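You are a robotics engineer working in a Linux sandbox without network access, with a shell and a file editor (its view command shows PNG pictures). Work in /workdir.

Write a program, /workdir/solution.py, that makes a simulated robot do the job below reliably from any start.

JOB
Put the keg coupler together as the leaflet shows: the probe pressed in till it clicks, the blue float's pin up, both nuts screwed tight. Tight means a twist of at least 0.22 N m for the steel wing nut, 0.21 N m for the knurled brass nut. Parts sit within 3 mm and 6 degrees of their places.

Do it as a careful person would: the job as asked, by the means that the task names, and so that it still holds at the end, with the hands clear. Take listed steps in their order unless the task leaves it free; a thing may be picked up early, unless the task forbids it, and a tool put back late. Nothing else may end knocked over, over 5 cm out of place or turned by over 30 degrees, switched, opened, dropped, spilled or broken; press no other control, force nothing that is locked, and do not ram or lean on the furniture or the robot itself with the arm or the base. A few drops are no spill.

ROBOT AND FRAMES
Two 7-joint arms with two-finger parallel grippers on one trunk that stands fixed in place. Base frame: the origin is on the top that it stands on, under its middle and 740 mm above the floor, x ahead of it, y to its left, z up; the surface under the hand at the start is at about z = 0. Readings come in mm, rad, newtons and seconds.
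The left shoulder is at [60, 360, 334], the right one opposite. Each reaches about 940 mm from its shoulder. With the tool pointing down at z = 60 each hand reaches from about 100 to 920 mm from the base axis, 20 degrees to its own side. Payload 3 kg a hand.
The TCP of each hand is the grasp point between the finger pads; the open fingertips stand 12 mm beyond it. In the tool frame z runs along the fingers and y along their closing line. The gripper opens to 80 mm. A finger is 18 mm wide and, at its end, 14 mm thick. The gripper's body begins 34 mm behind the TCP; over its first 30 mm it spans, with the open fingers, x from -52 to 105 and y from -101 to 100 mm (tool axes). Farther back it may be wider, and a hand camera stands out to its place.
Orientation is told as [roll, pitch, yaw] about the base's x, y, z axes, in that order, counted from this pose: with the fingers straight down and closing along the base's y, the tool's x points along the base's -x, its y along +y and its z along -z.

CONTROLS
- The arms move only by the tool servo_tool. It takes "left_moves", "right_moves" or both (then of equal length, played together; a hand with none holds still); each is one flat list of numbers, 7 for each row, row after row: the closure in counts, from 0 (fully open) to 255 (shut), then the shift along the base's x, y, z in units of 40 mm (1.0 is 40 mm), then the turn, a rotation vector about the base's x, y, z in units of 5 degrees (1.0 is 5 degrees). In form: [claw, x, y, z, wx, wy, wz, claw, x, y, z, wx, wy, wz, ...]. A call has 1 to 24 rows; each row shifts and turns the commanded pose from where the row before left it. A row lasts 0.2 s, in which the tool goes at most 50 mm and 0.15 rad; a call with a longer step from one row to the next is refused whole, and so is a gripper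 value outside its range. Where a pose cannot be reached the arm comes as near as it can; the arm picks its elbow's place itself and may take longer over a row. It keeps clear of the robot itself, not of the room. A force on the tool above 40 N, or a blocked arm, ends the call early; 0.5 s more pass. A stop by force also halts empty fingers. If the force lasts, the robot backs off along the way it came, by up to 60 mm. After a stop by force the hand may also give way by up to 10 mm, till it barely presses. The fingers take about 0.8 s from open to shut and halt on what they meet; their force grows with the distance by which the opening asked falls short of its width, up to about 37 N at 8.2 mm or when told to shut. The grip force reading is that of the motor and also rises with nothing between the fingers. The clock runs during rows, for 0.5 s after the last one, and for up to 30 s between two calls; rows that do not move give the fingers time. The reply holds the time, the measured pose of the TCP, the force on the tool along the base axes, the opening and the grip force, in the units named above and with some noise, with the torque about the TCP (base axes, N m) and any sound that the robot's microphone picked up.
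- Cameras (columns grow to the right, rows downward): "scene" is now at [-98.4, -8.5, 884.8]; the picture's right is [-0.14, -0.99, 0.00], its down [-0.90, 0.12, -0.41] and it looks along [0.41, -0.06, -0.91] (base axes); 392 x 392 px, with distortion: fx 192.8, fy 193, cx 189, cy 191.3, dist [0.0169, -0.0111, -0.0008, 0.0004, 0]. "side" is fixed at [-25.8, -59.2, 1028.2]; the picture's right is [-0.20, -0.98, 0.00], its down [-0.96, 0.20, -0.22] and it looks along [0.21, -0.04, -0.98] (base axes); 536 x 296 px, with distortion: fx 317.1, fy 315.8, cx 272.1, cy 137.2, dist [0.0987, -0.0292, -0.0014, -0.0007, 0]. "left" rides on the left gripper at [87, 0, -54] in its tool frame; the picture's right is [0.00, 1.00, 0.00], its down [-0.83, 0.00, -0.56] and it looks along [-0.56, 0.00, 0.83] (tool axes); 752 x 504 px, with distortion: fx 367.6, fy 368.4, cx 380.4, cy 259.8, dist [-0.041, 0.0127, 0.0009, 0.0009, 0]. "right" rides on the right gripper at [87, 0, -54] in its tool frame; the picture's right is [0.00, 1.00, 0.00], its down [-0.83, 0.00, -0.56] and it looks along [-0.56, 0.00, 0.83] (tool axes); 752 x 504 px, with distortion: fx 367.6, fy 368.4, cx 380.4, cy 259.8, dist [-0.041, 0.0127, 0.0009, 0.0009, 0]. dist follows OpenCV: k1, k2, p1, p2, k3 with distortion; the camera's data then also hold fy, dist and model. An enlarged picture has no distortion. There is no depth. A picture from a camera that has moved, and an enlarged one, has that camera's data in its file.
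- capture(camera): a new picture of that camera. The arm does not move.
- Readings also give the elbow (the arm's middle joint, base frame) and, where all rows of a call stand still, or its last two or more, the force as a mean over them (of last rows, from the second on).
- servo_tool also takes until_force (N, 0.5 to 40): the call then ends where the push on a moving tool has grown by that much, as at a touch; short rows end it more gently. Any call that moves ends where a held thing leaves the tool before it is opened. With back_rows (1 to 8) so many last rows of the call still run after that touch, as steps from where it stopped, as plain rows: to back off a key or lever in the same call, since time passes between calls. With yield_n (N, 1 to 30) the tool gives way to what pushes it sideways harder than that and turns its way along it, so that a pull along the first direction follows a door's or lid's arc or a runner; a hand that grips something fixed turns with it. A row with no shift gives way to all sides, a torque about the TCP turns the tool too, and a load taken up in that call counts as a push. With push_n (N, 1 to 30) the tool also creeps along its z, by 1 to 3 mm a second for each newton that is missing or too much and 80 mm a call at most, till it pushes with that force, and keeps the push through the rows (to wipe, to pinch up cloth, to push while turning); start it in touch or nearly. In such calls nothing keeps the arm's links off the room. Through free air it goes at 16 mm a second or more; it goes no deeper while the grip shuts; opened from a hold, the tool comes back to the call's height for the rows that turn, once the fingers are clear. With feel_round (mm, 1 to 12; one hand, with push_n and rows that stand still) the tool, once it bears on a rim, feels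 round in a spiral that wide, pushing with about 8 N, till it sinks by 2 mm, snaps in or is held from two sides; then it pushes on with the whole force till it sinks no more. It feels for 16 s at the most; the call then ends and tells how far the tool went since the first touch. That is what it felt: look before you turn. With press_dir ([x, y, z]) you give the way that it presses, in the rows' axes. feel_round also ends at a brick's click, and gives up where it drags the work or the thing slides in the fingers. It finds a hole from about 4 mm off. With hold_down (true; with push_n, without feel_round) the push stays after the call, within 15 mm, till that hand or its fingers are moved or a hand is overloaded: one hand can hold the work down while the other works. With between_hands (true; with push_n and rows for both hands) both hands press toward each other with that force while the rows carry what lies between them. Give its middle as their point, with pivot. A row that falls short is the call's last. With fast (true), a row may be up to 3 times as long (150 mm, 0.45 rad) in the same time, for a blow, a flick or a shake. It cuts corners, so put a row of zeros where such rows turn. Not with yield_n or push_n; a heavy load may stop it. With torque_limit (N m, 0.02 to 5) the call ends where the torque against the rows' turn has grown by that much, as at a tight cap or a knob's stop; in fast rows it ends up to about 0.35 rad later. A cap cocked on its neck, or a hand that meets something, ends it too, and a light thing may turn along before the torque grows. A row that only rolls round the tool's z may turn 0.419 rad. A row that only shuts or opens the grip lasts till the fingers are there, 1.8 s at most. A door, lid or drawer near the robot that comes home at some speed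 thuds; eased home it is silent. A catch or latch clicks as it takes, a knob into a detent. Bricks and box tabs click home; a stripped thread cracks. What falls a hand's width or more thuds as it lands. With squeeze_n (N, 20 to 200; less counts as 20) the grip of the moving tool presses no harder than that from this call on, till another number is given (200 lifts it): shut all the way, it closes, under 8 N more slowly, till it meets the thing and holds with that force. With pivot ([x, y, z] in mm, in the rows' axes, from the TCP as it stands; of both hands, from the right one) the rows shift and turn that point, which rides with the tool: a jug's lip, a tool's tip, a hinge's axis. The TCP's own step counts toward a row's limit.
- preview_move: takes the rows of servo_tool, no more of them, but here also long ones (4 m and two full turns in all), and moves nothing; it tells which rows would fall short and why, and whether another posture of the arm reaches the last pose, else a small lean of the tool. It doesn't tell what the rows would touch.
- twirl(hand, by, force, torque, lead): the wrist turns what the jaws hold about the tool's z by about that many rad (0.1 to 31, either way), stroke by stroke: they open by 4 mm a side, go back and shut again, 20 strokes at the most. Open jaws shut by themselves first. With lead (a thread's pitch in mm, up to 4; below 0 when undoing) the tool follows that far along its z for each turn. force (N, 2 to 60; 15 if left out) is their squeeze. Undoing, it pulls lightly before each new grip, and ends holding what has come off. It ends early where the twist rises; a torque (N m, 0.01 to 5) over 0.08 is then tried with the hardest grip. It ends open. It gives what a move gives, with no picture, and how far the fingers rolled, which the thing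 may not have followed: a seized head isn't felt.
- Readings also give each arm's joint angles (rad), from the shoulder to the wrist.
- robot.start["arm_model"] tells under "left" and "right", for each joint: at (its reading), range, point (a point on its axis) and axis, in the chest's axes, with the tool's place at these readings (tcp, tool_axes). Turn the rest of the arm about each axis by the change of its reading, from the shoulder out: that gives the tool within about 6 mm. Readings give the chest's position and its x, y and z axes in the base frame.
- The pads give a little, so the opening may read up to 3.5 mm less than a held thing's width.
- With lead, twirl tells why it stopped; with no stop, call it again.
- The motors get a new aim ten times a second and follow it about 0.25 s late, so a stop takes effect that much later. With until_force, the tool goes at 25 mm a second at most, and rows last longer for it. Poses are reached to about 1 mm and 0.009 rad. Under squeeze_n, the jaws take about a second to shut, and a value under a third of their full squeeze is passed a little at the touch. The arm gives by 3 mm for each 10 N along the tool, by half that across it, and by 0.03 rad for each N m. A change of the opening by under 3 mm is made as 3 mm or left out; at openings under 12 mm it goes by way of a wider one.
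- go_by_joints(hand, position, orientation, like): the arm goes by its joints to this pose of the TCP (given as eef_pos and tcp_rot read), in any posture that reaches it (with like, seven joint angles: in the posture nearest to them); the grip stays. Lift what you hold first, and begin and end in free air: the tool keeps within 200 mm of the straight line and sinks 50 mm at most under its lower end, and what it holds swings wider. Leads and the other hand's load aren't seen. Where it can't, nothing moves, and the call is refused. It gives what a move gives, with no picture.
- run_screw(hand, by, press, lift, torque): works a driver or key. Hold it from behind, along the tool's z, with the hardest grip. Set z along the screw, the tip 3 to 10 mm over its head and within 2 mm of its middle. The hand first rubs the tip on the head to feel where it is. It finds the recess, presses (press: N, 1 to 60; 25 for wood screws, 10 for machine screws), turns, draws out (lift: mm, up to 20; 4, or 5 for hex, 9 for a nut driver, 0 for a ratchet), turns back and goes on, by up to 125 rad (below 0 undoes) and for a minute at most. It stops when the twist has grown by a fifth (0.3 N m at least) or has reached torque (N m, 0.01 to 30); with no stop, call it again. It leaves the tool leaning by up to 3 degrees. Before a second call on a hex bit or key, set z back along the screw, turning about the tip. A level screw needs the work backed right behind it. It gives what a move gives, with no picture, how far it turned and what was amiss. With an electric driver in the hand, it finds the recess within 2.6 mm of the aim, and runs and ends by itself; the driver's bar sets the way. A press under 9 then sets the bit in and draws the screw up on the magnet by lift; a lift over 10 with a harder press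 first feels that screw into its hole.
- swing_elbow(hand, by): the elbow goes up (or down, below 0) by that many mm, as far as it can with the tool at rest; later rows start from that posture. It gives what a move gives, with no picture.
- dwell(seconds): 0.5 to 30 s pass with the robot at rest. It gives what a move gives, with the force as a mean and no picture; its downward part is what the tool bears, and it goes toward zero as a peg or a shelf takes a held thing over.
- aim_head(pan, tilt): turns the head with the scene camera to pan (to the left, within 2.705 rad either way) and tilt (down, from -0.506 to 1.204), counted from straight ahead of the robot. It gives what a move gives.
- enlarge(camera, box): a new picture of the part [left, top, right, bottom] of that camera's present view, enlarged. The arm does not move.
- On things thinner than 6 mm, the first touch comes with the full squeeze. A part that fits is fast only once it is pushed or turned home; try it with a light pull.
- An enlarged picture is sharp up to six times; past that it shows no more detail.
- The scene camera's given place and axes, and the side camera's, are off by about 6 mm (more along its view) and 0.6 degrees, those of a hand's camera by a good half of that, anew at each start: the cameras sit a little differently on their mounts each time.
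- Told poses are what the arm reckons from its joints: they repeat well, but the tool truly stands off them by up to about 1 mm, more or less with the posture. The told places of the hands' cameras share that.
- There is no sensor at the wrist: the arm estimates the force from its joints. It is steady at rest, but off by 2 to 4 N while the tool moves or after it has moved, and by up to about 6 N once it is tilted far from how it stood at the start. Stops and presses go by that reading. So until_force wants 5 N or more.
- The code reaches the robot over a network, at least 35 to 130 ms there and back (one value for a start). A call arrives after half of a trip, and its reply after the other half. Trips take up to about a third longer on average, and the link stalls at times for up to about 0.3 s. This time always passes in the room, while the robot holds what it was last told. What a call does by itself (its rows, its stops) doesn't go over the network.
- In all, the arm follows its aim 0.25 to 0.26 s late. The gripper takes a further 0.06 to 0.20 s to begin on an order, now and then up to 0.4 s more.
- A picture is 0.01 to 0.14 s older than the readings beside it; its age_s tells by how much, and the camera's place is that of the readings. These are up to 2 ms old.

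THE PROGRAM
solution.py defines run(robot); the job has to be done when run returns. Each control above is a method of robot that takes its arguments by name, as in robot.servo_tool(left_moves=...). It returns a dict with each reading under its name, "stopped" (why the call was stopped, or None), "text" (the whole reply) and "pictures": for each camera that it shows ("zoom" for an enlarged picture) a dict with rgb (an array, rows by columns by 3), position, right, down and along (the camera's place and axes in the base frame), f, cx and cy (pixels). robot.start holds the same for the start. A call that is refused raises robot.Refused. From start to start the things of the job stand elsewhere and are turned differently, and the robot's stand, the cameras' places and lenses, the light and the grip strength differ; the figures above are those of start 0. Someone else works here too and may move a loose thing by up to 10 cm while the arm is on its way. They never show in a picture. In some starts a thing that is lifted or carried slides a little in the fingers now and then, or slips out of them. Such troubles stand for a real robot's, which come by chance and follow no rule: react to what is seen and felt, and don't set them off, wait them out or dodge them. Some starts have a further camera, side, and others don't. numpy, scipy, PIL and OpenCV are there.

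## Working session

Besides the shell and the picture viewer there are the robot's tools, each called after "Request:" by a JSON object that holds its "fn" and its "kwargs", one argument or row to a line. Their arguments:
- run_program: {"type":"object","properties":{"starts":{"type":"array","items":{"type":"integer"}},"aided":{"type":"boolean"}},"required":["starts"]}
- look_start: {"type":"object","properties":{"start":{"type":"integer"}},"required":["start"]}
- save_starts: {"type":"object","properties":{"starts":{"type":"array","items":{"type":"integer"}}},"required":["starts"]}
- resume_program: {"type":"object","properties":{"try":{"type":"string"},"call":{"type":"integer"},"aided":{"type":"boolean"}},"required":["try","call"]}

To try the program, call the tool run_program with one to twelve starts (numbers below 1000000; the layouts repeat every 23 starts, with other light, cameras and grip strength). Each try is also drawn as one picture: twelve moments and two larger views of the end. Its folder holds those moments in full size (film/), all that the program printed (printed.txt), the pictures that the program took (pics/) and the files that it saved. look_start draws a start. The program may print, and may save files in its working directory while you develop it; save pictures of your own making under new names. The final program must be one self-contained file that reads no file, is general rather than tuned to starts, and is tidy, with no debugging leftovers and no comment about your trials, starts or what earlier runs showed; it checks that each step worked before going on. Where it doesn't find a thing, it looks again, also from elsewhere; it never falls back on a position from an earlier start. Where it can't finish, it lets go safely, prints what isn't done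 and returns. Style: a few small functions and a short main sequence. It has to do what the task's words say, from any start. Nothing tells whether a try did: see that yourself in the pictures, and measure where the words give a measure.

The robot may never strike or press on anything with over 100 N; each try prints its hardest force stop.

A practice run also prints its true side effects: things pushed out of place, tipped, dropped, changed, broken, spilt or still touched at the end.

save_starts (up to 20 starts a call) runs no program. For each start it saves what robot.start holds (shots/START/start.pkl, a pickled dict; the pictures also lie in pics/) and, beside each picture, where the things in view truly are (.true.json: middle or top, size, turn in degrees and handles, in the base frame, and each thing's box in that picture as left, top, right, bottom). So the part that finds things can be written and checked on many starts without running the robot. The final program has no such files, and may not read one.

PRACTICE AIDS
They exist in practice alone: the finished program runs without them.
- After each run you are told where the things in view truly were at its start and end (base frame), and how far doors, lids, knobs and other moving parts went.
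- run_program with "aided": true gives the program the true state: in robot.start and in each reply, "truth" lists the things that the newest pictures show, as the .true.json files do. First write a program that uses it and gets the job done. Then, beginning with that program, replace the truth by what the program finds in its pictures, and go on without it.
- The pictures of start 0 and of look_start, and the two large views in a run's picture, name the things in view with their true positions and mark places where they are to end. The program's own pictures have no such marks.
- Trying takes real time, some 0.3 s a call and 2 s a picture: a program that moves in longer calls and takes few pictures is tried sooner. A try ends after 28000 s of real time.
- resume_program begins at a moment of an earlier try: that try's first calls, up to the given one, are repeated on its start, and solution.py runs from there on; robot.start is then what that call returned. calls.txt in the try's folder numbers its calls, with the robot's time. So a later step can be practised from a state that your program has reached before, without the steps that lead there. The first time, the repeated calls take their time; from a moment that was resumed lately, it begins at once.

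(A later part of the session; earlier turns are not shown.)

```bash
cd /workdir/dev && cat ../runs/022_start5/notes.txt | cut -c1-170 | grep -v "^\[[0-9]*\] grip \[3[0-9.]* .*F"
```

```text
[0] screw left 6.18 180 [-0.94  0.34  0.  ] [ 0.72  0.07  0.26  2.42 -0.03  0.65  0.66]
[0] turned 180 [329.7 -50.  136.7][ 0. -0. -1.] w 29.1 F [-0.6, -0.2, 2.7] M [0.1, -0.15, 0.05] g 29.9  
[0] turned 179 [330.2 -49.9 136.9][-0. -0. -1.] w 29.1 F [0.1, -1.1, 1.4] M [0.02, 0.17, -0.04] g 30.3  
[0] turned 179 [329.8 -49.6 136.5][ 0.   -0.01 -1.  ] w 28.8 F [0.6, -0.9, 1.3] M [0.11, -0.04, -0.09] g 30.2  
[0] turned 180 [330.  -49.7 136.2][-0. -0. -1.] w 28.8 F [0.6, -1.6, -3.4] M [0.16, -0.04, -0.02] g 30.5  
[0] turned 180 [330.3 -50.5 136.4][ 0.  0. -1.] w 28.8 F [6.5, -1.2, 1.1] M [-0.05, -0.18, -0.08] g 30.2  
[0] turned 180 [329.6 -49.8 136.1][ 0. -0. -1.] w 28.5 F [-5.6, -0.3, 2.3] M [0.01, 0.06, -0.03] g 29.9  
[0] turned 75 [329.9 -49.7 136.8][-0.  0. -1.] w 28.8 F [-0.2, 0.4, 0.7] M [0.08, -0.24, 0.02] g 30.1 row 13 (left hand): the torque grew by the amount asked ['stops so f
[0]  step [329.9 -49.6 136.8][-0.  0. -1.] w 28.8 F [-0.5, -0.4, 0.4] M [0.16, -0.13, 0.47] g 29.2  ['stops so far: 1, the hardest at 40 N']
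[0]  step [329.9 -49.2 136.8][-0.  0. -1.] w 28.8 F [-0.9, 0.1, 1.0] M [0.1, -0.09, 0.41] g 29.8  ['stops so far: 1, the hardest at 40 N']
[0]  step [329.9 -49.2 136.8][-0.  0. -1.] w 29.1 F [-0.3, -0.9, 1.7] M [0.17, -0.04, 0.23] g 30.7  ['stops so far: 1, the hardest at 40 N']
[0]  step [329.9 -49.2 136.8][-0.  0. -1.] w 29.4 F [0.0, 0.0, 1.6] M [-0.02, -0.04, 0.15] g 29.9  ['stops so far: 1, the hardest at 40 N']
[0]  step [330.  -49.2 136.8][-0.01  0.   -1.  ] w 29.4 F [-0.4, 0.3, 0.9] M [-0.05, -0.1, 0.16] g 30.3  ['stops so far: 1, the hardest at 40 N']
[0]  step [330.1 -49.  136.8][-0.01  0.   -1.  ] w 29.4 F [-1.0, 0.2, 1.5] M [0.03, -0.24, 0.14] g 30.5  ['stops so far: 1, the hardest at 40 N']
[0] turned 173 [329.9 -49.7 137. ][-0.01  0.   -1.  ] w 28.8 F [0.4, 0.6, 0.2] M [0.09, 0.05, 0.02] g 30.4 row 13 (left hand): the torque grew by the amount asked ['stops
[0]  step [330.  -49.7 137. ][-0.01  0.   -1.  ] w 28.8 F [0.9, 0.3, 0.7] M [0.14, 0.12, 0.34] g 30.1  ['stops so far: 1, the hardest at 40 N']
[0]  step [329.9 -49.7 137. ][-0.01  0.   -1.  ] w 29.1 F [-0.3, 0.5, 0.2] M [0.05, 0.1, 0.52] g 30.4  ['stops so far: 1, the hardest at 40 N']
[0] turned 0 [330.1 -49.9 136.5][-0.  0. -1.] w 28.8 F [0.0, -0.2, 2.4] M [0.04, 0.05, 0.08] g 29.4 row 2 (left hand): the torque grew by the amount asked ['stops so far:
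[0]  step [330.4 -50.  136.5][-0.  0. -1.] w 28.8 F [-0.3, -0.6, 2.0] M [0.05, 0.0, 0.51] g 29.8  ['stops so far: 1, the hardest at 40 N']
[0]  step [330.  -49.9 136.5][-0.  0. -1.] w 29.1 F [-1.0, 0.1, 2.6] M [0.11, 0.05, 0.49] g 29.7  ['stops so far: 1, the hardest at 40 N']
[0]  step [330.  -49.8 136.5][ 0.  0. -1.] w 29.1 F [-0.8, 0.0, 2.7] M [0.01, -0.08, 0.91] g 29.9  ['stops so far: 1, the hardest at 40 N']
[2] after [329.95 -49.71 115.82][ 0. -0.  1.] 0.42
[2] MARK wing 523.0
[2] take red valve left 2.55 [177.84 -28.09  25.51][ 0.  0. -1.] 33.0 0
[2] route left 2 0.04
[4] hover red valve [177.84 -28.09   0.01][0. 0. 1.] [177.83 -29.17   0.06][0. 0. 1.] 0.29
[4] down [178.  -29.1  25.8][-0. -0. -1.] w 33.0 F [0.0, -1.1, 1.9] M [0.14, 0.02, -0.03] g 0.0  ['stops so far: 1, the hardest at 40 N']
[4] shut [177.9 -29.4  25. ][-0.    0.01 -1.  ] w 9.0 F [-0.4, -1.1, 2.0] M [0.17, -0.01, 0.06] g 29.9  ['stops so far: 1, the hardest at 40 N']
[4] lifted [177.4 -28.7  92.2][ 0. -0. -1.] w 9.0 F [-0.3, -1.2, 1.5] M [0.23, -0.15, -0.19] g 30.0  ['stops so far: 1, the hardest at 40 N']
[4] grip [ 0.05  0.03 24.94][ 0.01  0.   -1.  ]
[5] held [-0.13 -1.09 24.29][-0.    0.01 -1.  ] 0.2
[5] put red valve 3.71 3.5 [ 330.89 -109.39  105.8 ][ 0.01  0.   -1.  ] [ 0.98  0.25  0.07  2.25 -0.05  0.64 -0.03]
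[5] route left 2 0.04
[7] base [ 330.07 -109.83    0.71][0. 0. 1.] 0.49
[7] base [ 329.91 -109.73    0.47][0. 0. 1.] 0.51
[7] base [ 330.07 -109.65    0.76][0. 0. 1.] 0.45
[8] held [-0.02 -1.13 24.19][ 0. -0. -1.] 0.19
[8] aim [ 331.11 -109.2    99.95][-0.  0. -1.]
[8] entry [ 332.1 -109.   119.1][-0.01  0.01 -1.  ] w 9.0 F [-0.5, 0.3, 2.4] M [0.09, -0.04, 0.03] g 29.9  ['stops so far: 1, the hardest at 40 N']
[9] low [ 330.7 -109.6  102.1][-0.    0.01 -1.  ] w 9.0 F [0.0, 0.6, 4.1] M [0.12, 0.01, 0.12] g 30.3  ['stops so far: 1, the hardest at 40 N']
[9] foot [ 329.58 -109.99   77.91][ 0. -0.  1.]
[12] after [ 330.3  -109.5    75.54][0. 0. 1.] 0.59
[12] MARK valve 571.1
[12] take brass hose tail left 1.36 [ 322.36 -327.84   49.31][ 0.  0. -1.] 23.2 0
[12] route left 2 0.1
[14] hover brass hose tail [ 322.36 -327.84   21.31][0. 0. 1.] [ 321.87 -328.87   21.39][0. 0. 1.] 0.37
[14] down [ 321.8 -329.2   49.1][-0.01 -0.   -1.  ] w 23.0 F [0.2, -0.8, 2.9] M [0.24, 0.09, 0.12] g 0.0  ['stops so far: 1, the hardest at 40 N']
[14] shut [ 321.8 -329.2   49.1][-0.01 -0.   -1.  ] w 8.0 F [0.2, -0.7, 3.0] M [0.22, 0.1, 0.11] g 30.2  ['stops so far: 1, the hardest at 40 N']
[14] lifted [ 322.6 -328.9  116.9][ 0. -0. -1.] w 8.0 F [0.4, -0.9, -0.1] M [0.12, 0.03, 0.01] g 29.7  ['stops so far: 1, the hardest at 40 N']
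[14] grip [ 0.28  0.32 27.71][ 0.   -0.01 -1.  ]
[15] held [-1.25  0.13 28.15][ 0.02 -0.01 -1.  ] 0.57
[15] put brass hose tail 0.39 0.0 [ 329.97 -108.86  122.66][-0.01  0.01 -1.  ] [ 1.15  0.24 -0.1   2.24  0.05  0.69 -0.04]
[15] route left 2 0.33
[17] base [ 330.59 -109.55   75.5 ][0. 0. 1.] 0.61
[17] base [ 330.55 -109.47   75.62][0. 0. 1.] 0.57
[17] base [ 330.55 -109.48   75.61][0. 0. 1.] 0.6
[18] held [-1.28 -0.11 28.27][ 0.02  0.   -1.  ] 0.59
[18] aim [ 330.21 -108.7   119.86][-0.01  0.01 -1.  ]
[18] entry [ 329.8 -108.5  127.2][-0.01  0.02 -1.  ] w 8.0 F [-0.8, -1.2, 1.2] M [0.2, -0.08, -0.06] g 29.7  ['stops so far: 1, the hardest at 40 N']
[19] low [ 330.2 -109.1  118.9][-0.    0.01 -1.  ] w 8.0 F [-0.2, -0.6, 4.0] M [0.22, -0.11, 0.12] g 30.3  ['stops so far: 1, the hardest at 40 N']
[19] foot [ 330.6  -110.05   90.62][-0.    0.01  1.  ]
[22] after [ 329.58 -108.96   91.29][0.01 0.01 1.  ] 0.47
[22] MARK tail 620.3
[22] take knurled brass nut left 1.33 [ 450.14 -255.17   18.99][ 0.  0. -1.] 45.0 0
[22] route left 2 0.18
[24] hover knurled brass nut [ 450.14 -255.17   -0.01][0. 0. 1.] [ 449.59 -256.33    0.31][0. 0. 1.] 0.51
[24] down [ 449.3 -256.4   18.6][-0.    0.01 -1.  ] w 45.1 F [-0.2, 0.2, 2.0] M [0.06, 0.1, 0.11] g 0.1  ['stops so far: 1, the hardest at 40 N']
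[24] shut [ 449.5 -256.4   18.7][-0.    0.01 -1.  ] w 30.1 F [0.0, 0.2, 2.0] M [0.05, 0.09, 0.1] g 30.0  ['stops so far: 1, the hardest at 40 N']
[24] lifted [ 449.4 -255.8   86.1][-0. -0. -1.] w 30.1 F [0.1, -1.3, 0.9] M [0.21, 0.16, -0.05] g 29.6  ['stops so far: 1, the hardest at 40 N']
[24] grip [-0.11  0.02 18.39][ 0.    0.01 -1.  ]
[25] held [-0.4  -0.13 18.33][ 0.01  0.01 -1.  ] 0.59
[25] put knurled brass nut 1.31 0.0 [ 329.66 -108.54  107.33][-0.01 -0.   -1.  ] [ 0.91  0.18  0.13  2.24 -0.03  0.72 -0.1 ]
[27] base [ 329.93 -109.41   90.55][0.01 0.01 1.  ] 0.5
[27] base [ 329.55 -109.08   91.04][0.01 0.01 1.  ] 0.61
[27] base [ 329.66 -108.97   91.22][0.01 0.01 1.  ] 0.54
[28] held [-0.65 -0.09 18.4 ][ 0.01  0.   -1.  ] 0.59
[28] aim [ 329.66 -108.44  104.33][-0.01  0.01 -1.  ]
[28] entry [ 330.  -108.5  151.2][-0.01  0.01 -1.  ] w 30.1 F [0.0, 0.5, 1.4] M [0.03, -0.05, 0.07] g 29.7  ['stops so far: 1, the hardest at 40 N']
[29] low [ 329.8 -108.2  108.7][-0.01  0.01 -1.  ] w 30.1 F [-0.2, -0.6, 2.2] M [0.25, -0.04, 0.01] g 30.4 row 5 (left hand): touch ['stops so far: 1, the hardest at 40 N
[29] foot [ 329.77 -108.7    90.3 ][0.01 0.01 1.  ]
[32] after [ 329.92 -110.02   87.91][0. 0. 1.] 0.57
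[32] MARK nut 671.3
[32] screw left 8.66 60 [-0.17  0.98  0.  ] [ 0.95  0.26  0.09  2.25 -0.04  0.63 -0.32]
[32] grip [ 329.9 -110.1  105.8][-0.  0. -1.] w 30.1 F [-0.1, -0.6, 2.6] M [0.11, -0.03, 0.04] g 29.7  ['stops so far: 1, the hardest at 40 N']
[32] turned 60 [ 329.6 -110.   105.6][-0.  0. -1.] w 30.1 F [0.3, 0.4, 2.1] M [0.2, 0.02, 0.05] g 29.9  ['stops so far: 1, the hardest at 40 N']
[32] grip [ 329.9 -110.2  104.9][ 0. -0. -1.] w 30.1 F [-0.4, -0.1, 1.3] M [0.22, -0.06, -0.02] g 29.8  ['stops so far: 1, the hardest at 40 N']
[32] turned 60 [ 329.6 -110.1  104.6][ 0. -0. -1.] w 30.1 F [0.5, -1.2, 1.9] M [0.32, 0.0, 0.04] g 30.1  ['stops so far: 1, the hardest at 40 N']
[32] grip [ 329.8 -110.4  105.9][-0.    0.01 -1.  ] w 30.1 F [-0.5, 0.1, 1.1] M [-0.03, -0.02, 0.0] g 30.0  ['stops so far: 1, the hardest at 40 N']
[32] turned 60 [ 329.5 -110.2  105.6][-0.01  0.   -1.  ] w 30.1 F [0.4, 0.2, 1.8] M [0.16, 0.02, 0.03] g 29.6  ['stops so far: 1, the hardest at 40 N']
[32] grip [ 329.8 -110.2  105.4][ 0.  0. -1.] w 30.1 F [0.6, -0.5, 0.8] M [0.2, 0.02, -0.04] g 30.0  ['stops so far: 1, the hardest at 40 N']
[32] turned 59 [ 329.5 -110.   104.8][ 0.  0. -1.] w 30.1 F [-0.2, 0.0, 2.0] M [0.13, 0.11, -0.06] g 30.0  ['stops so far: 1, the hardest at 40 N']
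[32] grip [ 329.6 -110.1  106. ][ 0.  0. -1.] w 30.1 F [-0.3, -0.6, 1.6] M [0.2, -0.01, 0.0] g 29.7  ['stops so far: 1, the hardest at 40 N']
[32] turned 60 [ 329.3 -110.   105.7][ 0. -0. -1.] w 29.8 F [-4.1, 0.9, 2.5] M [0.02, -0.14, 0.0] g 30.0  ['stops so far: 1, the hardest at 40 N']
[32] grip [ 329.7 -110.2  105.3][-0.  0. -1.] w 30.1 F [-0.1, 0.4, 0.6] M [0.1, -0.12, 0.05] g 30.5  ['stops so far: 1, the hardest at 40 N']
[32] turned 60 [ 329.5 -110.1  105. ][ 0.  0. -1.] w 30.1 F [-0.1, -0.6, 1.6] M [0.19, 0.06, 0.04] g 29.8  ['stops so far: 1, the hardest at 40 N']
[32] grip [ 329.7 -110.2  105.1][ 0.01  0.01 -1.  ] w 29.8 F [-0.3, -0.6, 2.0] M [0.32, -0.1, 0.01] g 29.6  ['stops so far: 1, the hardest at 40 N']
[32] turned 60 [ 329.4 -110.2  105. ][ 0.  0. -1.] w 29.8 F [-0.3, -0.9, 1.1] M [0.1, -0.06, -0.04] g 29.4  ['stops so far: 1, the hardest at 40 N']
[32] grip [ 329.7 -109.4  104.9][ 0. -0. -1.] w 29.8 F [-2.6, -0.2, 1.2] M [0.19, -0.07, -0.01] g 30.2  ['stops so far: 1, the hardest at 40 N']
[32] turned 60 [ 330.3 -109.6  104.6][-0. -0. -1.] w 29.8 F [0.0, -1.2, 1.6] M [0.24, -0.04, -0.02] g 30.5  ['stops so far: 1, the hardest at 40 N']
[32] grip [ 330.  -109.8  105.3][ 0.  0. -1.] w 29.8 F [1.1, 1.4, 0.1] M [-0.07, -0.07, -0.04] g 30.0  ['stops so far: 1, the hardest at 40 N']
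[32] turned 60 [ 330.2 -109.9  105. ][ 0. -0. -1.] w 29.8 F [-1.6, -0.2, 1.8] M [0.17, -0.2, -0.05] g 30.1  ['stops so far: 1, the hardest at 40 N']
[32] grip [ 329.9 -109.9  105.8][ 0.    0.01 -1.  ] w 29.8 F [-1.2, 1.2, 1.3] M [-0.03, -0.19, -0.11] g 30.1  ['stops so far: 1, the hardest at 40 N']
[32] turned 60 [ 329.9 -109.9  105.5][ 0.  0. -1.] w 29.8 F [-0.7, 0.3, 1.5] M [0.18, -0.03, -0.09] g 30.8  ['stops so far: 1, the hardest at 40 N']
[32] grip [ 329.9 -110.1  105.4][-0.  0. -1.] w 29.8 F [2.3, -0.9, 1.3] M [0.19, -0.02, 0.09] g 30.0  ['stops so far: 1, the hardest at 40 N']
[32] turned 60 [ 329.7 -110.   105.1][ 0.  0. -1.] w 29.8 F [0.1, -2.4, 0.4] M [0.28, -0.21, -0.01] g 30.2  ['stops so far: 1, the hardest at 40 N']
[32] grip [ 329.8 -109.8  104.9][ 0.01  0.01 -1.  ] w 29.8 F [-0.1, -0.7, 1.5] M [0.26, -0.12, -0.08] g 30.1  ['stops so far: 1, the hardest at 40 N']
[32] turned 60 [ 330.  -109.9  104.6][ 0.01  0.   -1.  ] w 29.8 F [-0.4, 0.0, 1.7] M [0.25, -0.07, -0.04] g 30.0  ['stops so far: 1, the hardest at 40 N']
[32] grip [ 329.8 -109.3  105. ][ 0.01 -0.   -1.  ] w 29.8 F [-1.4, -1.0, 1.2] M [0.23, 0.02, 0.03] g 29.6  ['stops so far: 1, the hardest at 40 N']
[32] turned 59 [ 330.1 -109.4  104.7][ 0.01 -0.   -1.  ] w 29.8 F [0.4, -1.2, 3.1] M [0.15, -0.11, -0.11] g 29.8  ['stops so far: 1, the hardest at 40 N']
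[32] grip [ 330.1 -110.8  105. ][ 0. -0. -1.] w 29.8 F [-0.5, -0.7, 1.9] M [0.12, 0.0, 0.12] g 29.9  ['stops so far: 1, the hardest at 40 N']
[32] turned 60 [ 329.  -110.6  104.6][ 0.  0. -1.] w 29.8 F [-2.3, 0.4, 1.8] M [0.02, 0.01, 0.01] g 30.1  ['stops so far: 1, the hardest at 40 N']
[32] grip [ 329.8 -109.4  105.4][ 0.  0. -1.] w 29.4 F [-0.5, 0.4, 1.8] M [0.13, 0.01, -0.15] g 30.0  ['stops so far: 1, the hardest at 40 N']
[32] turned 59 [ 330.1 -109.5  105.1][ 0.  0. -1.] w 29.4 F [-0.4, 0.7, 2.5] M [-0.01, -0.09, 0.01] g 30.3  ['stops so far: 1, the hardest at 40 N']
[32] grip [ 330.  -110.6  104.8][ 0.01  0.   -1.  ] w 29.4 F [0.9, 0.5, 1.7] M [0.13, 0.01, 0.02] g 30.1  ['stops so far: 1, the hardest at 40 N']
[32] turned 60 [ 329.5 -110.2  104.8][ 0.01  0.   -1.  ] w 29.4 F [-3.7, 1.1, 2.5] M [-0.05, -0.15, 0.02] g 29.7  ['stops so far: 1, the hardest at 40 N']
[32] grip [ 330.  -110.2  104.5][-0.01  0.   -1.  ] w 29.4 F [-1.1, -0.2, 2.7] M [0.16, -0.2, 0.02] g 29.7  ['stops so far: 1, the hardest at 40 N']
[32] turned 59 [ 329.5 -110.   104.3][-0.  0. -1.] w 29.4 F [0.5, -0.6, 2.3] M [0.31, -0.03, 0.06] g 29.6  ['stops so far: 1, the hardest at 40 N']
[32] grip [ 330.  -110.1  104.8][ 0.  0. -1.] w 29.4 F [-0.7, -0.2, 1.7] M [0.15, -0.04, -0.02] g 30.0  ['stops so far: 1, the hardest at 40 N']
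[32] turned 59 [ 329.8 -110.   104.6][ 0. -0. -1.] w 29.4 F [-1.4, 0.5, 2.1] M [0.09, -0.1, 0.18] g 30.0 row 9 (left hand): the torque grew by the amount asked ['stops so
[32] grip [ 330.  -110.   105.2][ 0.  0. -1.] w 29.4 F [-0.8, 1.3, 1.9] M [0.06, -0.04, 0.04] g 29.8  ['stops so far: 1, the hardest at 40 N']
[32] turned 9 [ 330.  -110.   105.1][-0.  0. -1.] w 29.8 F [0.1, 0.3, 2.1] M [0.17, 0.09, -0.08] g 30.2 row 3 (left hand): the torque grew by the amount asked ['stops so 
[32]  step [ 330.  -110.   105.1][ 0.  0. -1.] w 29.8 F [-0.1, -0.7, 1.5] M [0.31, -0.12, 0.22] g 30.6  ['stops so far: 1, the hardest at 40 N']
[32]  step [ 330.  -110.   105.1][ 0.  0. -1.] w 29.8 F [0.4, -0.2, 1.9] M [0.15, 0.0, 0.19] g 30.2  ['stops so far: 1, the hardest at 40 N']
[32]  step [ 330.  -110.   105.2][ 0.  0. -1.] w 30.1 F [0.3, -0.6, 1.6] M [0.31, 0.07, 0.15] g 30.1  ['stops so far: 1, the hardest at 40 N']
[32]  step [ 330.  -109.9  105.2][ 0.  0. -1.] w 30.4 F [0.1, 0.1, 1.0] M [0.24, -0.08, 0.4] g 29.6  ['stops so far: 1, the hardest at 40 N']
[32]  step [ 329.9 -110.1  105.2][ 0.  0. -1.] w 30.4 F [1.2, -0.8, 0.9] M [0.26, 0.08, 0.24] g 30.2  ['stops so far: 1, the hardest at 40 N']
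[32]  step [ 329.9 -110.   105.2][ 0.  0. -1.] w 30.4 F [1.3, -0.1, 1.2] M [0.23, 0.15, 0.22] g 30.1  ['stops so far: 1, the hardest at 40 N']
[32] turned 42 [ 329.8 -110.2  105.2][ 0.  0. -1.] w 29.8 F [0.5, -0.1, 1.9] M [0.04, 0.17, -0.2] g 30.1 row 3 (left hand): the torque grew by the amount asked ['stops so
[32]  step [ 330.  -109.9  105.2][ 0.  0. -1.] w 29.8 F [0.8, -0.8, 1.8] M [-0.05, -0.08, 0.38] g 30.5  ['stops so far: 1, the hardest at 40 N']
[32]  step [ 330.2 -109.6  105.2][ 0.  0. -1.] w 30.1 F [-0.1, 1.2, 1.7] M [-0.09, -0.21, 0.32] g 30.3  ['stops so far: 1, the hardest at 40 N']
[32]  step [ 330.  -109.8  105.3][ 0.  0. -1.] w 30.1 F [0.4, -0.6, 1.6] M [-0.02, -0.17, 0.3] g 30.5  ['stops so far: 1, the hardest at 40 N']
[32]  step [ 330.1 -109.7  105.3][ 0.  0. -1.] w 30.4 F [0.2, 1.2, 1.9] M [0.21, 0.07, 0.21] g 30.1  ['stops so far: 1, the hardest at 40 N']
[32]  step [ 330.3 -109.7  105.4][ 0.  0. -1.] w 30.4 F [0.7, 1.2, 1.9] M [0.17, 0.11, 0.19] g 30.4  ['stops so far: 1, the hardest at 40 N']
< truncated lines 134-161 >
....5][-0.   -0.01 -1.  ] w 30.4 F [-0.2, -0.2, 2.1] M [0.23, -0.12, 0.28] g 30.3  ['stops so far: 1, the hardest at 40 N']
[32]  step [ 330.  -109.8  105.5][-0.   -0.01 -1.  ] w 30.4 F [-0.2, -0.7, 2.5] M [0.19, 0.03, 0.29] g 30.1  ['stops so far: 1, the hardest at 40 N']
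[32]  step [ 330.  -109.8  105.5][-0.   -0.01 -1.  ] w 30.4 F [0.2, -0.5, 1.2] M [0.22, -0.04, 0.06] g 30.1  ['stops so far: 1, the hardest at 40 N']
[32] turned 59 [ 330.1 -110.   105.6][-0. -0. -1.] w 30.4 F [-0.3, -0.6, 1.2] M [0.3, 0.09, 0.3] g 30.1  ['stops so far: 1, the hardest at 40 N']
[32] grip [ 329.8 -109.8  104.5][-0.01  0.   -1.  ] w 30.4 F [-0.5, -0.1, 1.4] M [0.26, 0.04, -0.09] g 30.1  ['stops so far: 1, the hardest at 40 N']
[32] turned 3 [ 329.7 -109.4  104.3][-0.  0. -1.] w 30.4 F [0.0, -1.3, 0.9] M [0.11, -0.17, -0.29] g 30.1 row 2 (left hand): the torque grew by the amount asked ['stops s
[32]  step [ 329.7 -109.3  104.3][-0.  0. -1.] w 30.1 F [-1.1, 0.7, 1.8] M [0.1, -0.04, 0.01] g 30.2  ['stops so far: 1, the hardest at 40 N']
[32]  step [ 329.8 -109.4  104.3][-0.  0. -1.] w 30.1 F [-1.2, 0.3, 1.5] M [0.13, -0.22, -0.04] g 30.0  ['stops so far: 1, the hardest at 40 N']
[32]  step [ 329.8 -109.3  104.3][-0.  0. -1.] w 29.8 F [-1.1, 0.2, 1.7] M [0.22, -0.01, -0.18] g 30.1  ['stops so far: 1, the hardest at 40 N']
[32]  step [ 329.8 -109.3  104.3][-0.  0. -1.] w 29.4 F [-1.0, -0.7, 0.6] M [0.16, -0.32, 0.11] g 30.5  ['stops so far: 1, the hardest at 40 N']
[32]  step [ 329.9 -109.3  104.3][-0.  0. -1.] w 29.4 F [-1.6, -1.1, 1.1] M [0.26, -0.41, 0.25] g 30.0  ['stops so far: 1, the hardest at 40 N']
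[32]  step [ 329.9 -109.3  104.3][-0. -0. -1.] w 29.8 F [-1.8, -0.7, 1.2] M [0.03, -0.24, 0.31] g 29.5  ['stops so far: 1, the hardest at 40 N']
[32] turned 60 [ 330.1 -109.6  104.3][ 0.  0. -1.] w 30.4 F [2.8, 0.6, 1.5] M [0.06, 0.03, 0.47] g 29.7  ['stops so far: 1, the hardest at 40 N']
[32] grip [ 329.8 -109.8  105.2][ 0.  0. -1.] w 30.4 F [-2.6, -1.4, -0.3] M [0.2, -0.22, 0.07] g 30.0  ['stops so far: 1, the hardest at 40 N']
[32] turned 19 [ 329.8 -110.2  105.2][ 0.  0. -1.] w 29.8 F [0.2, -0.7, 0.6] M [0.08, -0.24, 0.13] g 30.4 row 5 (left hand): the torque grew by the amount asked ['stops s
[32]  step [ 329.9 -110.   105.2][ 0.  0. -1.] w 29.8 F [-0.5, 1.1, 1.3] M [0.16, 0.14, 0.36] g 29.7  ['stops so far: 1, the hardest at 40 N']
[32]  step [ 329.9 -109.9  105.2][ 0.  0. -1.] w 30.1 F [-0.6, 0.4, 1.3] M [0.14, -0.08, 0.18] g 30.1  ['stops so far: 1, the hardest at 40 N']
[32]  step [ 329.9 -109.9  105.3][ 0.  0. -1.] w 30.1 F [-0.1, 1.2, 1.9] M [0.2, 0.13, 0.14] g 30.2  ['stops so far: 1, the hardest at 40 N']
[32]  step [ 329.9 -109.9  105.3][ 0.  0. -1.] w 30.4 F [0.1, 0.6, 1.3] M [0.05, -0.12, 0.25] g 30.2  ['stops so far: 1, the hardest at 40 N']
[32]  step [ 330.  -109.8  105.3][ 0.  0. -1.] w 30.4 F [0.3, 0.7, 1.4] M [0.16, 0.01, 0.24] g 30.0  ['stops so far: 1, the hardest at 40 N']
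[32]  step [ 330.  -109.7  105.3][ 0.  0. -1.] w 30.4 F [0.6, -0.5, 1.2] M [0.26, -0.11, 0.15] g 30.2  ['stops so far: 1, the hardest at 40 N']
[32] turned 54 [ 329.9 -109.9  105.5][ 0.  0. -1.] w 30.1 F [-0.5, -0.2, 1.3] M [0.09, -0.11, -0.07] g 29.7 row 4 (left hand): the torque grew by the amount asked ['stops
[32]  step [ 330.1 -109.7  105.5][ 0.  0. -1.] w 30.1 F [-0.1, -0.2, 1.3] M [0.03, -0.03, 0.28] g 30.0  ['stops so far: 1, the hardest at 40 N']
[32] turned 59 [ 330.2 -109.6  105.5][ 0.  0. -1.] w 30.4 F [-1.3, 1.3, 2.7] M [0.19, -0.05, 0.39] g 30.1  ['stops so far: 1, the hardest at 40 N']
[32] grip [ 329.9 -109.9  104.8][ 0.  0. -1.] w 30.4 F [-0.5, 0.6, 1.8] M [0.06, -0.34, 0.08] g 29.7  ['stops so far: 1, the hardest at 40 N']
[32] turned 19 [ 329.8 -110.1  104.9][-0. -0. -1.] w 29.8 F [-0.4, -0.7, 2.0] M [-0.06, 0.06, 0.06] g 30.4 row 5 (left hand): the torque grew by the amount asked ['stops 
[32]  step [ 329.9 -109.8  104.9][-0. -0. -1.] w 29.8 F [0.0, 0.8, 1.1] M [0.13, -0.17, 0.34] g 30.3  ['stops so far: 1, the hardest at 40 N']
[32]  step [ 329.9 -109.8  104.9][-0. -0. -1.] w 30.1 F [-0.9, 0.6, 2.1] M [0.06, -0.06, 0.29] g 29.9  ['stops so far: 1, the hardest at 40 N']
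[32]  step [ 329.9 -109.7  104.9][-0. -0. -1.] w 30.1 F [-0.3, 0.7, 1.9] M [0.26, 0.11, 0.1] g 30.6  ['stops so far: 1, the hardest at 40 N']
[32]  step [ 329.9 -109.7  105. ][-0. -0. -1.] w 30.4 F [-0.1, -0.9, 1.3] M [0.34, -0.03, 0.17] g 29.8  ['stops so far: 1, the hardest at 40 N']
[32]  step [ 330.  -109.6  105. ][-0. -0. -1.] w 30.4 F [0.3, -1.1, 1.3] M [0.2, -0.08, 0.26] g 30.4  ['stops so far: 1, the hardest at 40 N']
[32]  step [ 330.1 -109.5  105. ][-0. -0. -1.] w 30.4 F [-0.3, 0.0, 1.5] M [0.29, -0.03, 0.11] g 30.0  ['stops so far: 1, the hardest at 40 N']
[32] turned 50 [ 330.  -109.7  105.1][-0. -0. -1.] w 29.8 F [0.2, 0.6, 1.8] M [0.03, -0.01, 0.01] g 30.3 row 3 (left hand): the torque grew by the amount asked ['stops so
[32]  step [ 330.2 -109.5  105.1][-0. -0. -1.] w 29.8 F [0.7, -0.6, 1.8] M [0.05, -0.1, 0.45] g 29.9  ['stops so far: 1, the hardest at 40 N']
[32]  step [ 330.3 -109.4  105.1][-0. -0. -1.] w 30.1 F [1.5, -1.2, 1.8] M [0.28, 0.12, 0.32] g 29.6  ['stops so far: 1, the hardest at 40 N']
[32]  step [ 330.4 -109.4  105.1][-0. -0. -1.] w 30.4 F [0.4, 0.9, 3.5] M [0.56, 0.18, 0.05] g 29.8  ['stops so far: 1, the hardest at 40 N']
[32] grip [ 329.8 -109.8  105.1][ 0.01 -0.01 -1.  ] w 30.4 F [0.5, -0.1, 1.9] M [0.26, 0.11, -0.06] g 29.8  ['stops so far: 1, the hardest at 40 N']
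[32] turned 22 [ 329.9 -109.7  105.1][ 0.  0. -1.] w 29.8 F [0.0, 0.6, 1.3] M [0.22, 0.09, 0.09] g 28.0 row 5 (left hand): the torque grew by the amount asked ['stops so 
[32]  step [ 329.9 -109.6  105.1][ 0.  0. -1.] w 30.1 F [0.3, 1.2, 1.2] M [0.13, 0.08, 0.33] g 29.2  ['stops so far: 1, the hardest at 40 N']
[32]  step [ 329.9 -109.6  105.1][ 0.  0. -1.] w 30.1 F [0.0, 0.2, 1.9] M [0.11, -0.03, 0.32] g 29.1  ['stops so far: 1, the hardest at 40 N']
[32]  step [ 330.  -109.5  105.1][ 0.  0. -1.] w 30.4 F [-1.2, 0.5, 2.7] M [0.18, 0.05, 0.18] g 29.8  ['stops so far: 1, the hardest at 40 N']
[32]  step [ 330.  -109.5  105.1][ 0.  0. -1.] w 30.4 F [-0.4, -1.3, 1.9] M [0.25, -0.2, 0.4] g 29.9  ['stops so far: 1, the hardest at 40 N']
[32]  step [ 330.1 -109.5  105.1][ 0.  0. -1.] w 30.4 F [0.1, -1.1, 1.2] M [0.27, -0.15, 0.2] g 29.8  ['stops so far: 1, the hardest at 40 N']
[32]  step [ 330.1 -109.4  105.2][ 0.  0. -1.] w 30.4 F [0.0, 0.5, 1.7] M [0.07, -0.06, -0.05] g 30.3  ['stops so far: 1, the hardest at 40 N']
[32] turned 53 [ 330.  -109.7  105.3][ 0.  0. -1.] w 29.8 F [0.0, 0.6, 1.0] M [0.21, 0.12, 0.12] g 28.0 row 3 (left hand): the torque grew by the amount asked ['stops so 
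[32]  step [ 330.3 -109.4  105.3][ 0.  0. -1.] w 30.1 F [-1.8, 1.1, 0.8] M [0.11, -0.25, 0.33] g 28.8  ['stops so far: 1, the hardest at 40 N']
[32]  step [ 330.5 -109.3  105.3][ 0.  0. -1.] w 30.4 F [-0.5, -0.6, 1.2] M [0.21, -0.24, 0.38] g 29.6  ['stops so far: 1, the hardest at 40 N']
[32] grip [ 329.9 -110.5  105.1][ 0.    0.01 -1.  ] w 30.4 F [0.3, 0.5, 1.7] M [0.14, 0.17, -0.14] g 29.8  ['stops so far: 1, the hardest at 40 N']
[32] turned 22 [ 329.7 -110.4  105.2][-0.  0. -1.] w 29.8 F [-1.3, -0.7, 0.6] M [0.03, -0.27, 0.1] g 29.8 row 5 (left hand): the torque grew by the amount asked ['stops s
[32]  step [ 329.7 -110.2  105.2][-0.    0.01 -1.  ] w 30.1 F [-0.9, 0.3, 1.6] M [0.16, 0.08, 0.22] g 30.5  ['stops so far: 1, the hardest at 40 N']
[32]  step [ 329.8 -110.1  105.2][-0.  0. -1.] w 30.1 F [-0.6, 1.4, 1.5] M [0.03, 0.04, 0.2] g 30.2  ['stops so far: 1, the hardest at 40 N']
[32]  step [ 329.7 -110.1  105.3][-0.  0. -1.] w 30.4 F [0.3, -0.6, 0.6] M [0.11, -0.07, 0.37] g 30.2  ['stops so far: 1, the hardest at 40 N']
[32]  step [ 329.7 -110.   105.3][ 0.  0. -1.] w 30.4 F [-1.2, 0.9, 1.7] M [0.06, 0.0, 0.18] g 30.1  ['stops so far: 1, the hardest at 40 N']
[32]  step [ 329.8 -110.   105.3][ 0.  0. -1.] w 30.4 F [-0.5, 0.1, 0.4] M [0.12, 0.04, 0.23] g 30.2  ['stops so far: 1, the hardest at 40 N']
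[32]  step [ 329.7 -110.1  105.3][ 0.  0. -1.] w 30.4 F [-0.8, -0.3, 0.6] M [0.26, 0.05, 0.11] g 29.6  ['stops so far: 1, the hardest at 40 N']
[32] turned 52 [ 329.7 -110.   105.4][ 0.  0. -1.] w 29.8 F [-0.2, -0.6, 1.9] M [-0.01, -0.16, 0.02] g 30.0 row 3 (left hand): the torque grew by the amount asked ['stops
[32]  step [ 329.9 -109.8  105.2][ 0.  0. -1.] w 29.8 F [0.3, 1.9, 2.9] M [0.19, -0.15, 0.53] g 30.2  ['stops so far: 1, the hardest at 40 N']
[32]  step [ 329.9 -109.9  105.2][ 0.  0. -1.] w 30.1 F [0.1, -0.4, 2.0] M [0.18, -0.06, 0.3] g 29.7  ['stops so far: 1, the hardest at 40 N']
[32] grip [ 329.8 -110.1  105.1][ 0.  0. -1.] w 30.4 F [0.3, -0.5, 1.6] M [0.23, -0.14, 0.06] g 29.6  ['stops so far: 1, the hardest at 40 N']
[32] turned 2 [ 329.8 -110.1  105.1][ 0.  0. -1.] w 30.4 F [-0.5, -0.6, 2.5] M [0.16, -0.18, -0.06] g 30.0 row 2 (left hand): the torque grew by the amount asked ['stops 
[32]  step [ 329.8 -110.   105.1][ 0.  0. -1.] w 30.4 F [-0.6, -0.2, 1.9] M [0.17, -0.26, 0.27] g 29.9  ['stops so far: 1, the hardest at 40 N']
[32]  step [ 329.8 -110.   105.1][ 0.  0. -1.] w 30.4 F [-0.3, -0.6, 1.4] M [0.24, -0.23, 0.06] g 30.3  ['stops so far: 1, the hardest at 40 N']
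[32]  step [ 329.8 -109.9  105.1][ 0.  0. -1.] w 30.4 F [-0.3, -1.2, 1.4] M [0.33, -0.05, 0.06] g 29.9  ['stops so far: 1, the hardest at 40 N']
[32]  step [ 329.8 -109.9  105.1][ 0.  0. -1.] w 30.1 F [0.0, -0.7, 1.0] M [0.21, -0.05, 0.06] g 29.0  ['stops so far: 1, the hardest at 40 N']
[32]  step [ 329.8 -109.9  105.1][ 0.  0. -1.] w 29.8 F [-0.1, -0.1, 1.0] M [0.19, -0.03, 0.13] g 28.7  ['stops so far: 1, the hardest at 40 N']
[32]  step [ 329.8 -109.8  105.1][ 0.  0. -1.] w 29.8 F [0.8, 0.5, 2.3] M [0.14, 0.3, -0.07] g 28.6  ['stops so far: 1, the hardest at 40 N']
[32] turned 22 [ 329.8 -110.   105.1][ 0.  0. -1.] w 29.8 F [-1.3, -2.7, 1.1] M [0.24, -0.23, 0.09] g 27.9 row 2 (left hand): the torque grew by the amount asked ['stops 
[32]  step [ 329.8 -109.8  105.1][ 0.  0. -1.] w 29.8 F [-0.8, -0.8, 0.3] M [0.16, -0.06, 0.41] g 28.0  ['stops so far: 1, the hardest at 40 N']
[32]  step [ 329.8 -109.7  105.2][ 0.  0. -1.] w 30.1 F [-1.0, -0.5, 0.3] M [0.2, -0.15, 0.34] g 29.1  ['stops so far: 1, the hardest at 40 N']
[32]  step [ 329.9 -109.6  105.2][ 0.  0. -1.] w 30.4 F [-0.8, -0.7, 0.5] M [0.26, -0.23, 0.32] g 29.6  ['stops so far: 1, the hardest at 40 N']
[32]  step [ 329.9 -109.7  105.2][-0. -0. -1.] w 30.4 F [-0.3, -0.7, 0.3] M [0.16, -0.2, 0.14] g 29.5  ['stops so far: 1, the hardest at 40 N']
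[32]  step [ 330.  -109.6  105.2][-0. -0. -1.] w 30.4 F [-0.1, -0.7, 0.8] M [0.28, -0.07, 0.27] g 30.2  ['stops so far: 1, the hardest at 40 N']
[32]  step [ 330.  -109.6  105.2][-0. -0. -1.] w 30.4 F [0.1, -0.5, 0.2] M [0.21, -0.09, 0.23] g 29.9  ['stops so far: 1, the hardest at 40 N']
[32] turned 59 [ 330.1 -109.7  105.4][-0. -0. -1.] w 30.4 F [-1.3, 0.3, 1.3] M [0.16, -0.2, 0.36] g 29.8  ['stops so far: 1, the hardest at 40 N']
[32] grip [ 329.8 -110.1  104.9][-0.  0. -1.] w 30.1 F [0.2, 1.4, 1.6] M [0.01, 0.13, -0.12] g 30.0  ['stops so far: 1, the hardest at 40 N']
[32] turned 2 [ 329.8 -110.2  105. ][-0.  0. -1.] w 30.4 F [1.3, 0.3, 1.0] M [-0.01, 0.03, -0.24] g 29.3 row 2 (left hand): the torque grew by the amount asked ['stops so
[32]  step [ 329.8 -110.1  105. ][-0.  0. -1.] w 30.4 F [0.7, 1.0, 0.8] M [0.13, 0.14, 0.24] g 29.7  ['stops so far: 1, the hardest at 40 N']
[32]  step [ 329.8 -110.1  105.1][-0.  0. -1.] w 30.4 F [0.5, 0.5, 0.9] M [0.12, 0.27, -0.01] g 30.2  ['stops so far: 1, the hardest at 40 N']
[32]  step [ 329.8 -110.   105.1][ 0.  0. -1.] w 30.4 F [1.6, 0.0, 0.0] M [0.11, 0.04, 0.12] g 30.4  ['stops so far: 1, the hardest at 40 N']
[32]  step [ 329.8 -110.   105.1][ 0.  0. -1.] w 30.1 F [1.9, 0.2, 0.2] M [0.1, 0.1, 0.05] g 29.5  ['stops so far: 1, the hardest at 40 N']
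[32]  step [ 329.8 -110.   105.1][ 0.  0. -1.] w 29.8 F [1.6, 0.1, 0.1] M [0.13, 0.04, 0.02] g 29.6  ['stops so far: 1, the hardest at 40 N']
[32]  step [ 329.8 -110.   105.1][ 0.  0. -1.] w 29.8 F [2.0, 0.6, 0.8] M [0.17, 0.19, 0.11] g 30.0  ['stops so far: 1, the hardest at 40 N']
[32] turned 22 [ 329.7 -110.2  105.1][ 0.  0. -1.] w 29.8 F [0.4, -0.4, 2.2] M [0.25, 0.14, 0.03] g 30.1 row 2 (left hand): the torque grew by the amount asked ['stops so
[32]  step [ 329.8 -110.   105.2][ 0.  0. -1.] w 29.8 F [-0.3, 0.6, 1.4] M [0.25, -0.15, 0.44] g 30.4  ['stops so far: 1, the hardest at 40 N']
[32]  step [ 329.7 -110.   105.2][ 0.  0. -1.] w 30.1 F [-0.2, -0.8, 1.6] M [0.23, -0.15, 0.36] g 29.4  ['stops so far: 1, the hardest at 40 N']
[32]  step [ 329.7 -110.   105.2][ 0.  0. -1.] w 30.4 F [-0.2, -0.4, 1.4] M [0.17, -0.01, 0.28] g 29.6  ['stops so far: 1, the hardest at 40 N']
[32]  step [ 329.8 -110.   105.2][ 0.  0. -1.] w 30.4 F [-0.1, -0.9, 1.7] M [0.09, -0.11, 0.4] g 29.6  ['stops so far: 1, the hardest at 40 N']
[32]  step [ 329.8 -109.9  105.2][ 0.  0. -1.] w 30.4 F [0.0, -0.4, 1.7] M [0.19, 0.02, 0.28] g 30.1  ['stops so far: 1, the hardest at 40 N']
[32]  step [ 329.8 -109.9  105.2][-0. -0. -1.] w 30.4 F [-0.1, 0.0, 1.3] M [0.03, 0.05, 0.2] g 30.5  ['stops so far: 1, the hardest at 40 N']
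[32] turned 53 [ 329.7 -110.   105.3][-0. -0. -1.] w 29.8 F [0.1, 1.3, 2.2] M [0.25, 0.12, -0.06] g 30.3 row 3 (left hand): the torque grew by the amount asked ['stops so
[32]  step [ 329.9 -109.8  105.3][ 0.  0. -1.] w 29.8 F [0.4, 1.9, 2.4] M [0.01, -0.08, 0.36] g 29.7  ['stops so far: 1, the hardest at 40 N']
[32]  step [ 329.9 -109.9  105.3][ 0.  0. -1.] w 30.1 F [0.1, 0.2, 2.2] M [0.34, 0.14, 0.19] g 30.4  ['stops so far: 1, the hardest at 40 N']
[32] grip [ 329.8 -110.1  104.5][ 0.    0.01 -1.  ] w 30.1 F [2.1, 0.5, 1.1] M [0.24, 0.05, -0.1] g 30.1  ['stops so far: 1, the hardest at 40 N']
[32] turned 4 [ 329.8 -110.3  104.5][ 0.  0. -1.] w 30.4 F [-0.1, 0.2, 0.1] M [0.04, 0.04, -0.14] g 29.7 row 3 (left hand): the torque grew by the amount asked ['stops so
[32]  step [ 329.8 -110.2  104.5][ 0.  0. -1.] w 30.4 F [-0.7, 1.5, 1.5] M [0.06, 0.09, 0.03] g 30.1  ['stops so far: 1, the hardest at 40 N']
[32]  step [ 329.8 -110.2  104.5][-0.  0. -1.] w 30.4 F [0.3, 0.1, 0.9] M [0.25, 0.0, 0.3] g 29.9  ['stops so far: 1, the hardest at 40 N']
[32]  step [ 329.8 -110.2  104.5][ 0.  0. -1.] w 30.1 F [0.2, 0.4, 1.1] M [0.19, -0.05, 0.0] g 30.0  ['stops so far: 1, the hardest at 40 N']
[32]  step [ 329.7 -110.1  104.5][ 0.  0. -1.] w 30.1 F [0.7, 0.4, 0.6] M [-0.01, 0.42, 0.01] g 30.2  ['stops so far: 1, the hardest at 40 N']
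[32]  step [ 329.7 -110.2  104.5][ 0.  0. -1.] w 29.8 F [0.7, 0.7, 1.0] M [0.11, 0.21, -0.12] g 30.3  ['stops so far: 1, the hardest at 40 N']
[32]  step [ 329.7 -110.1  104.5][ 0. -0. -1.] w 29.8 F [-0.4, -0.5, 0.4] M [0.17, -0.03, 0.29] g 29.7  ['stops so far: 1, the hardest at 40 N']
[32] turned 59 [ 329.5 -109.9  104.7][ 0.  0. -1.] w 30.4 F [0.0, 1.0, 1.4] M [-0.07, 0.01, 0.35] g 29.4  ['stops so far: 1, the hardest at 40 N']
[32] MARK done 1087.1
```

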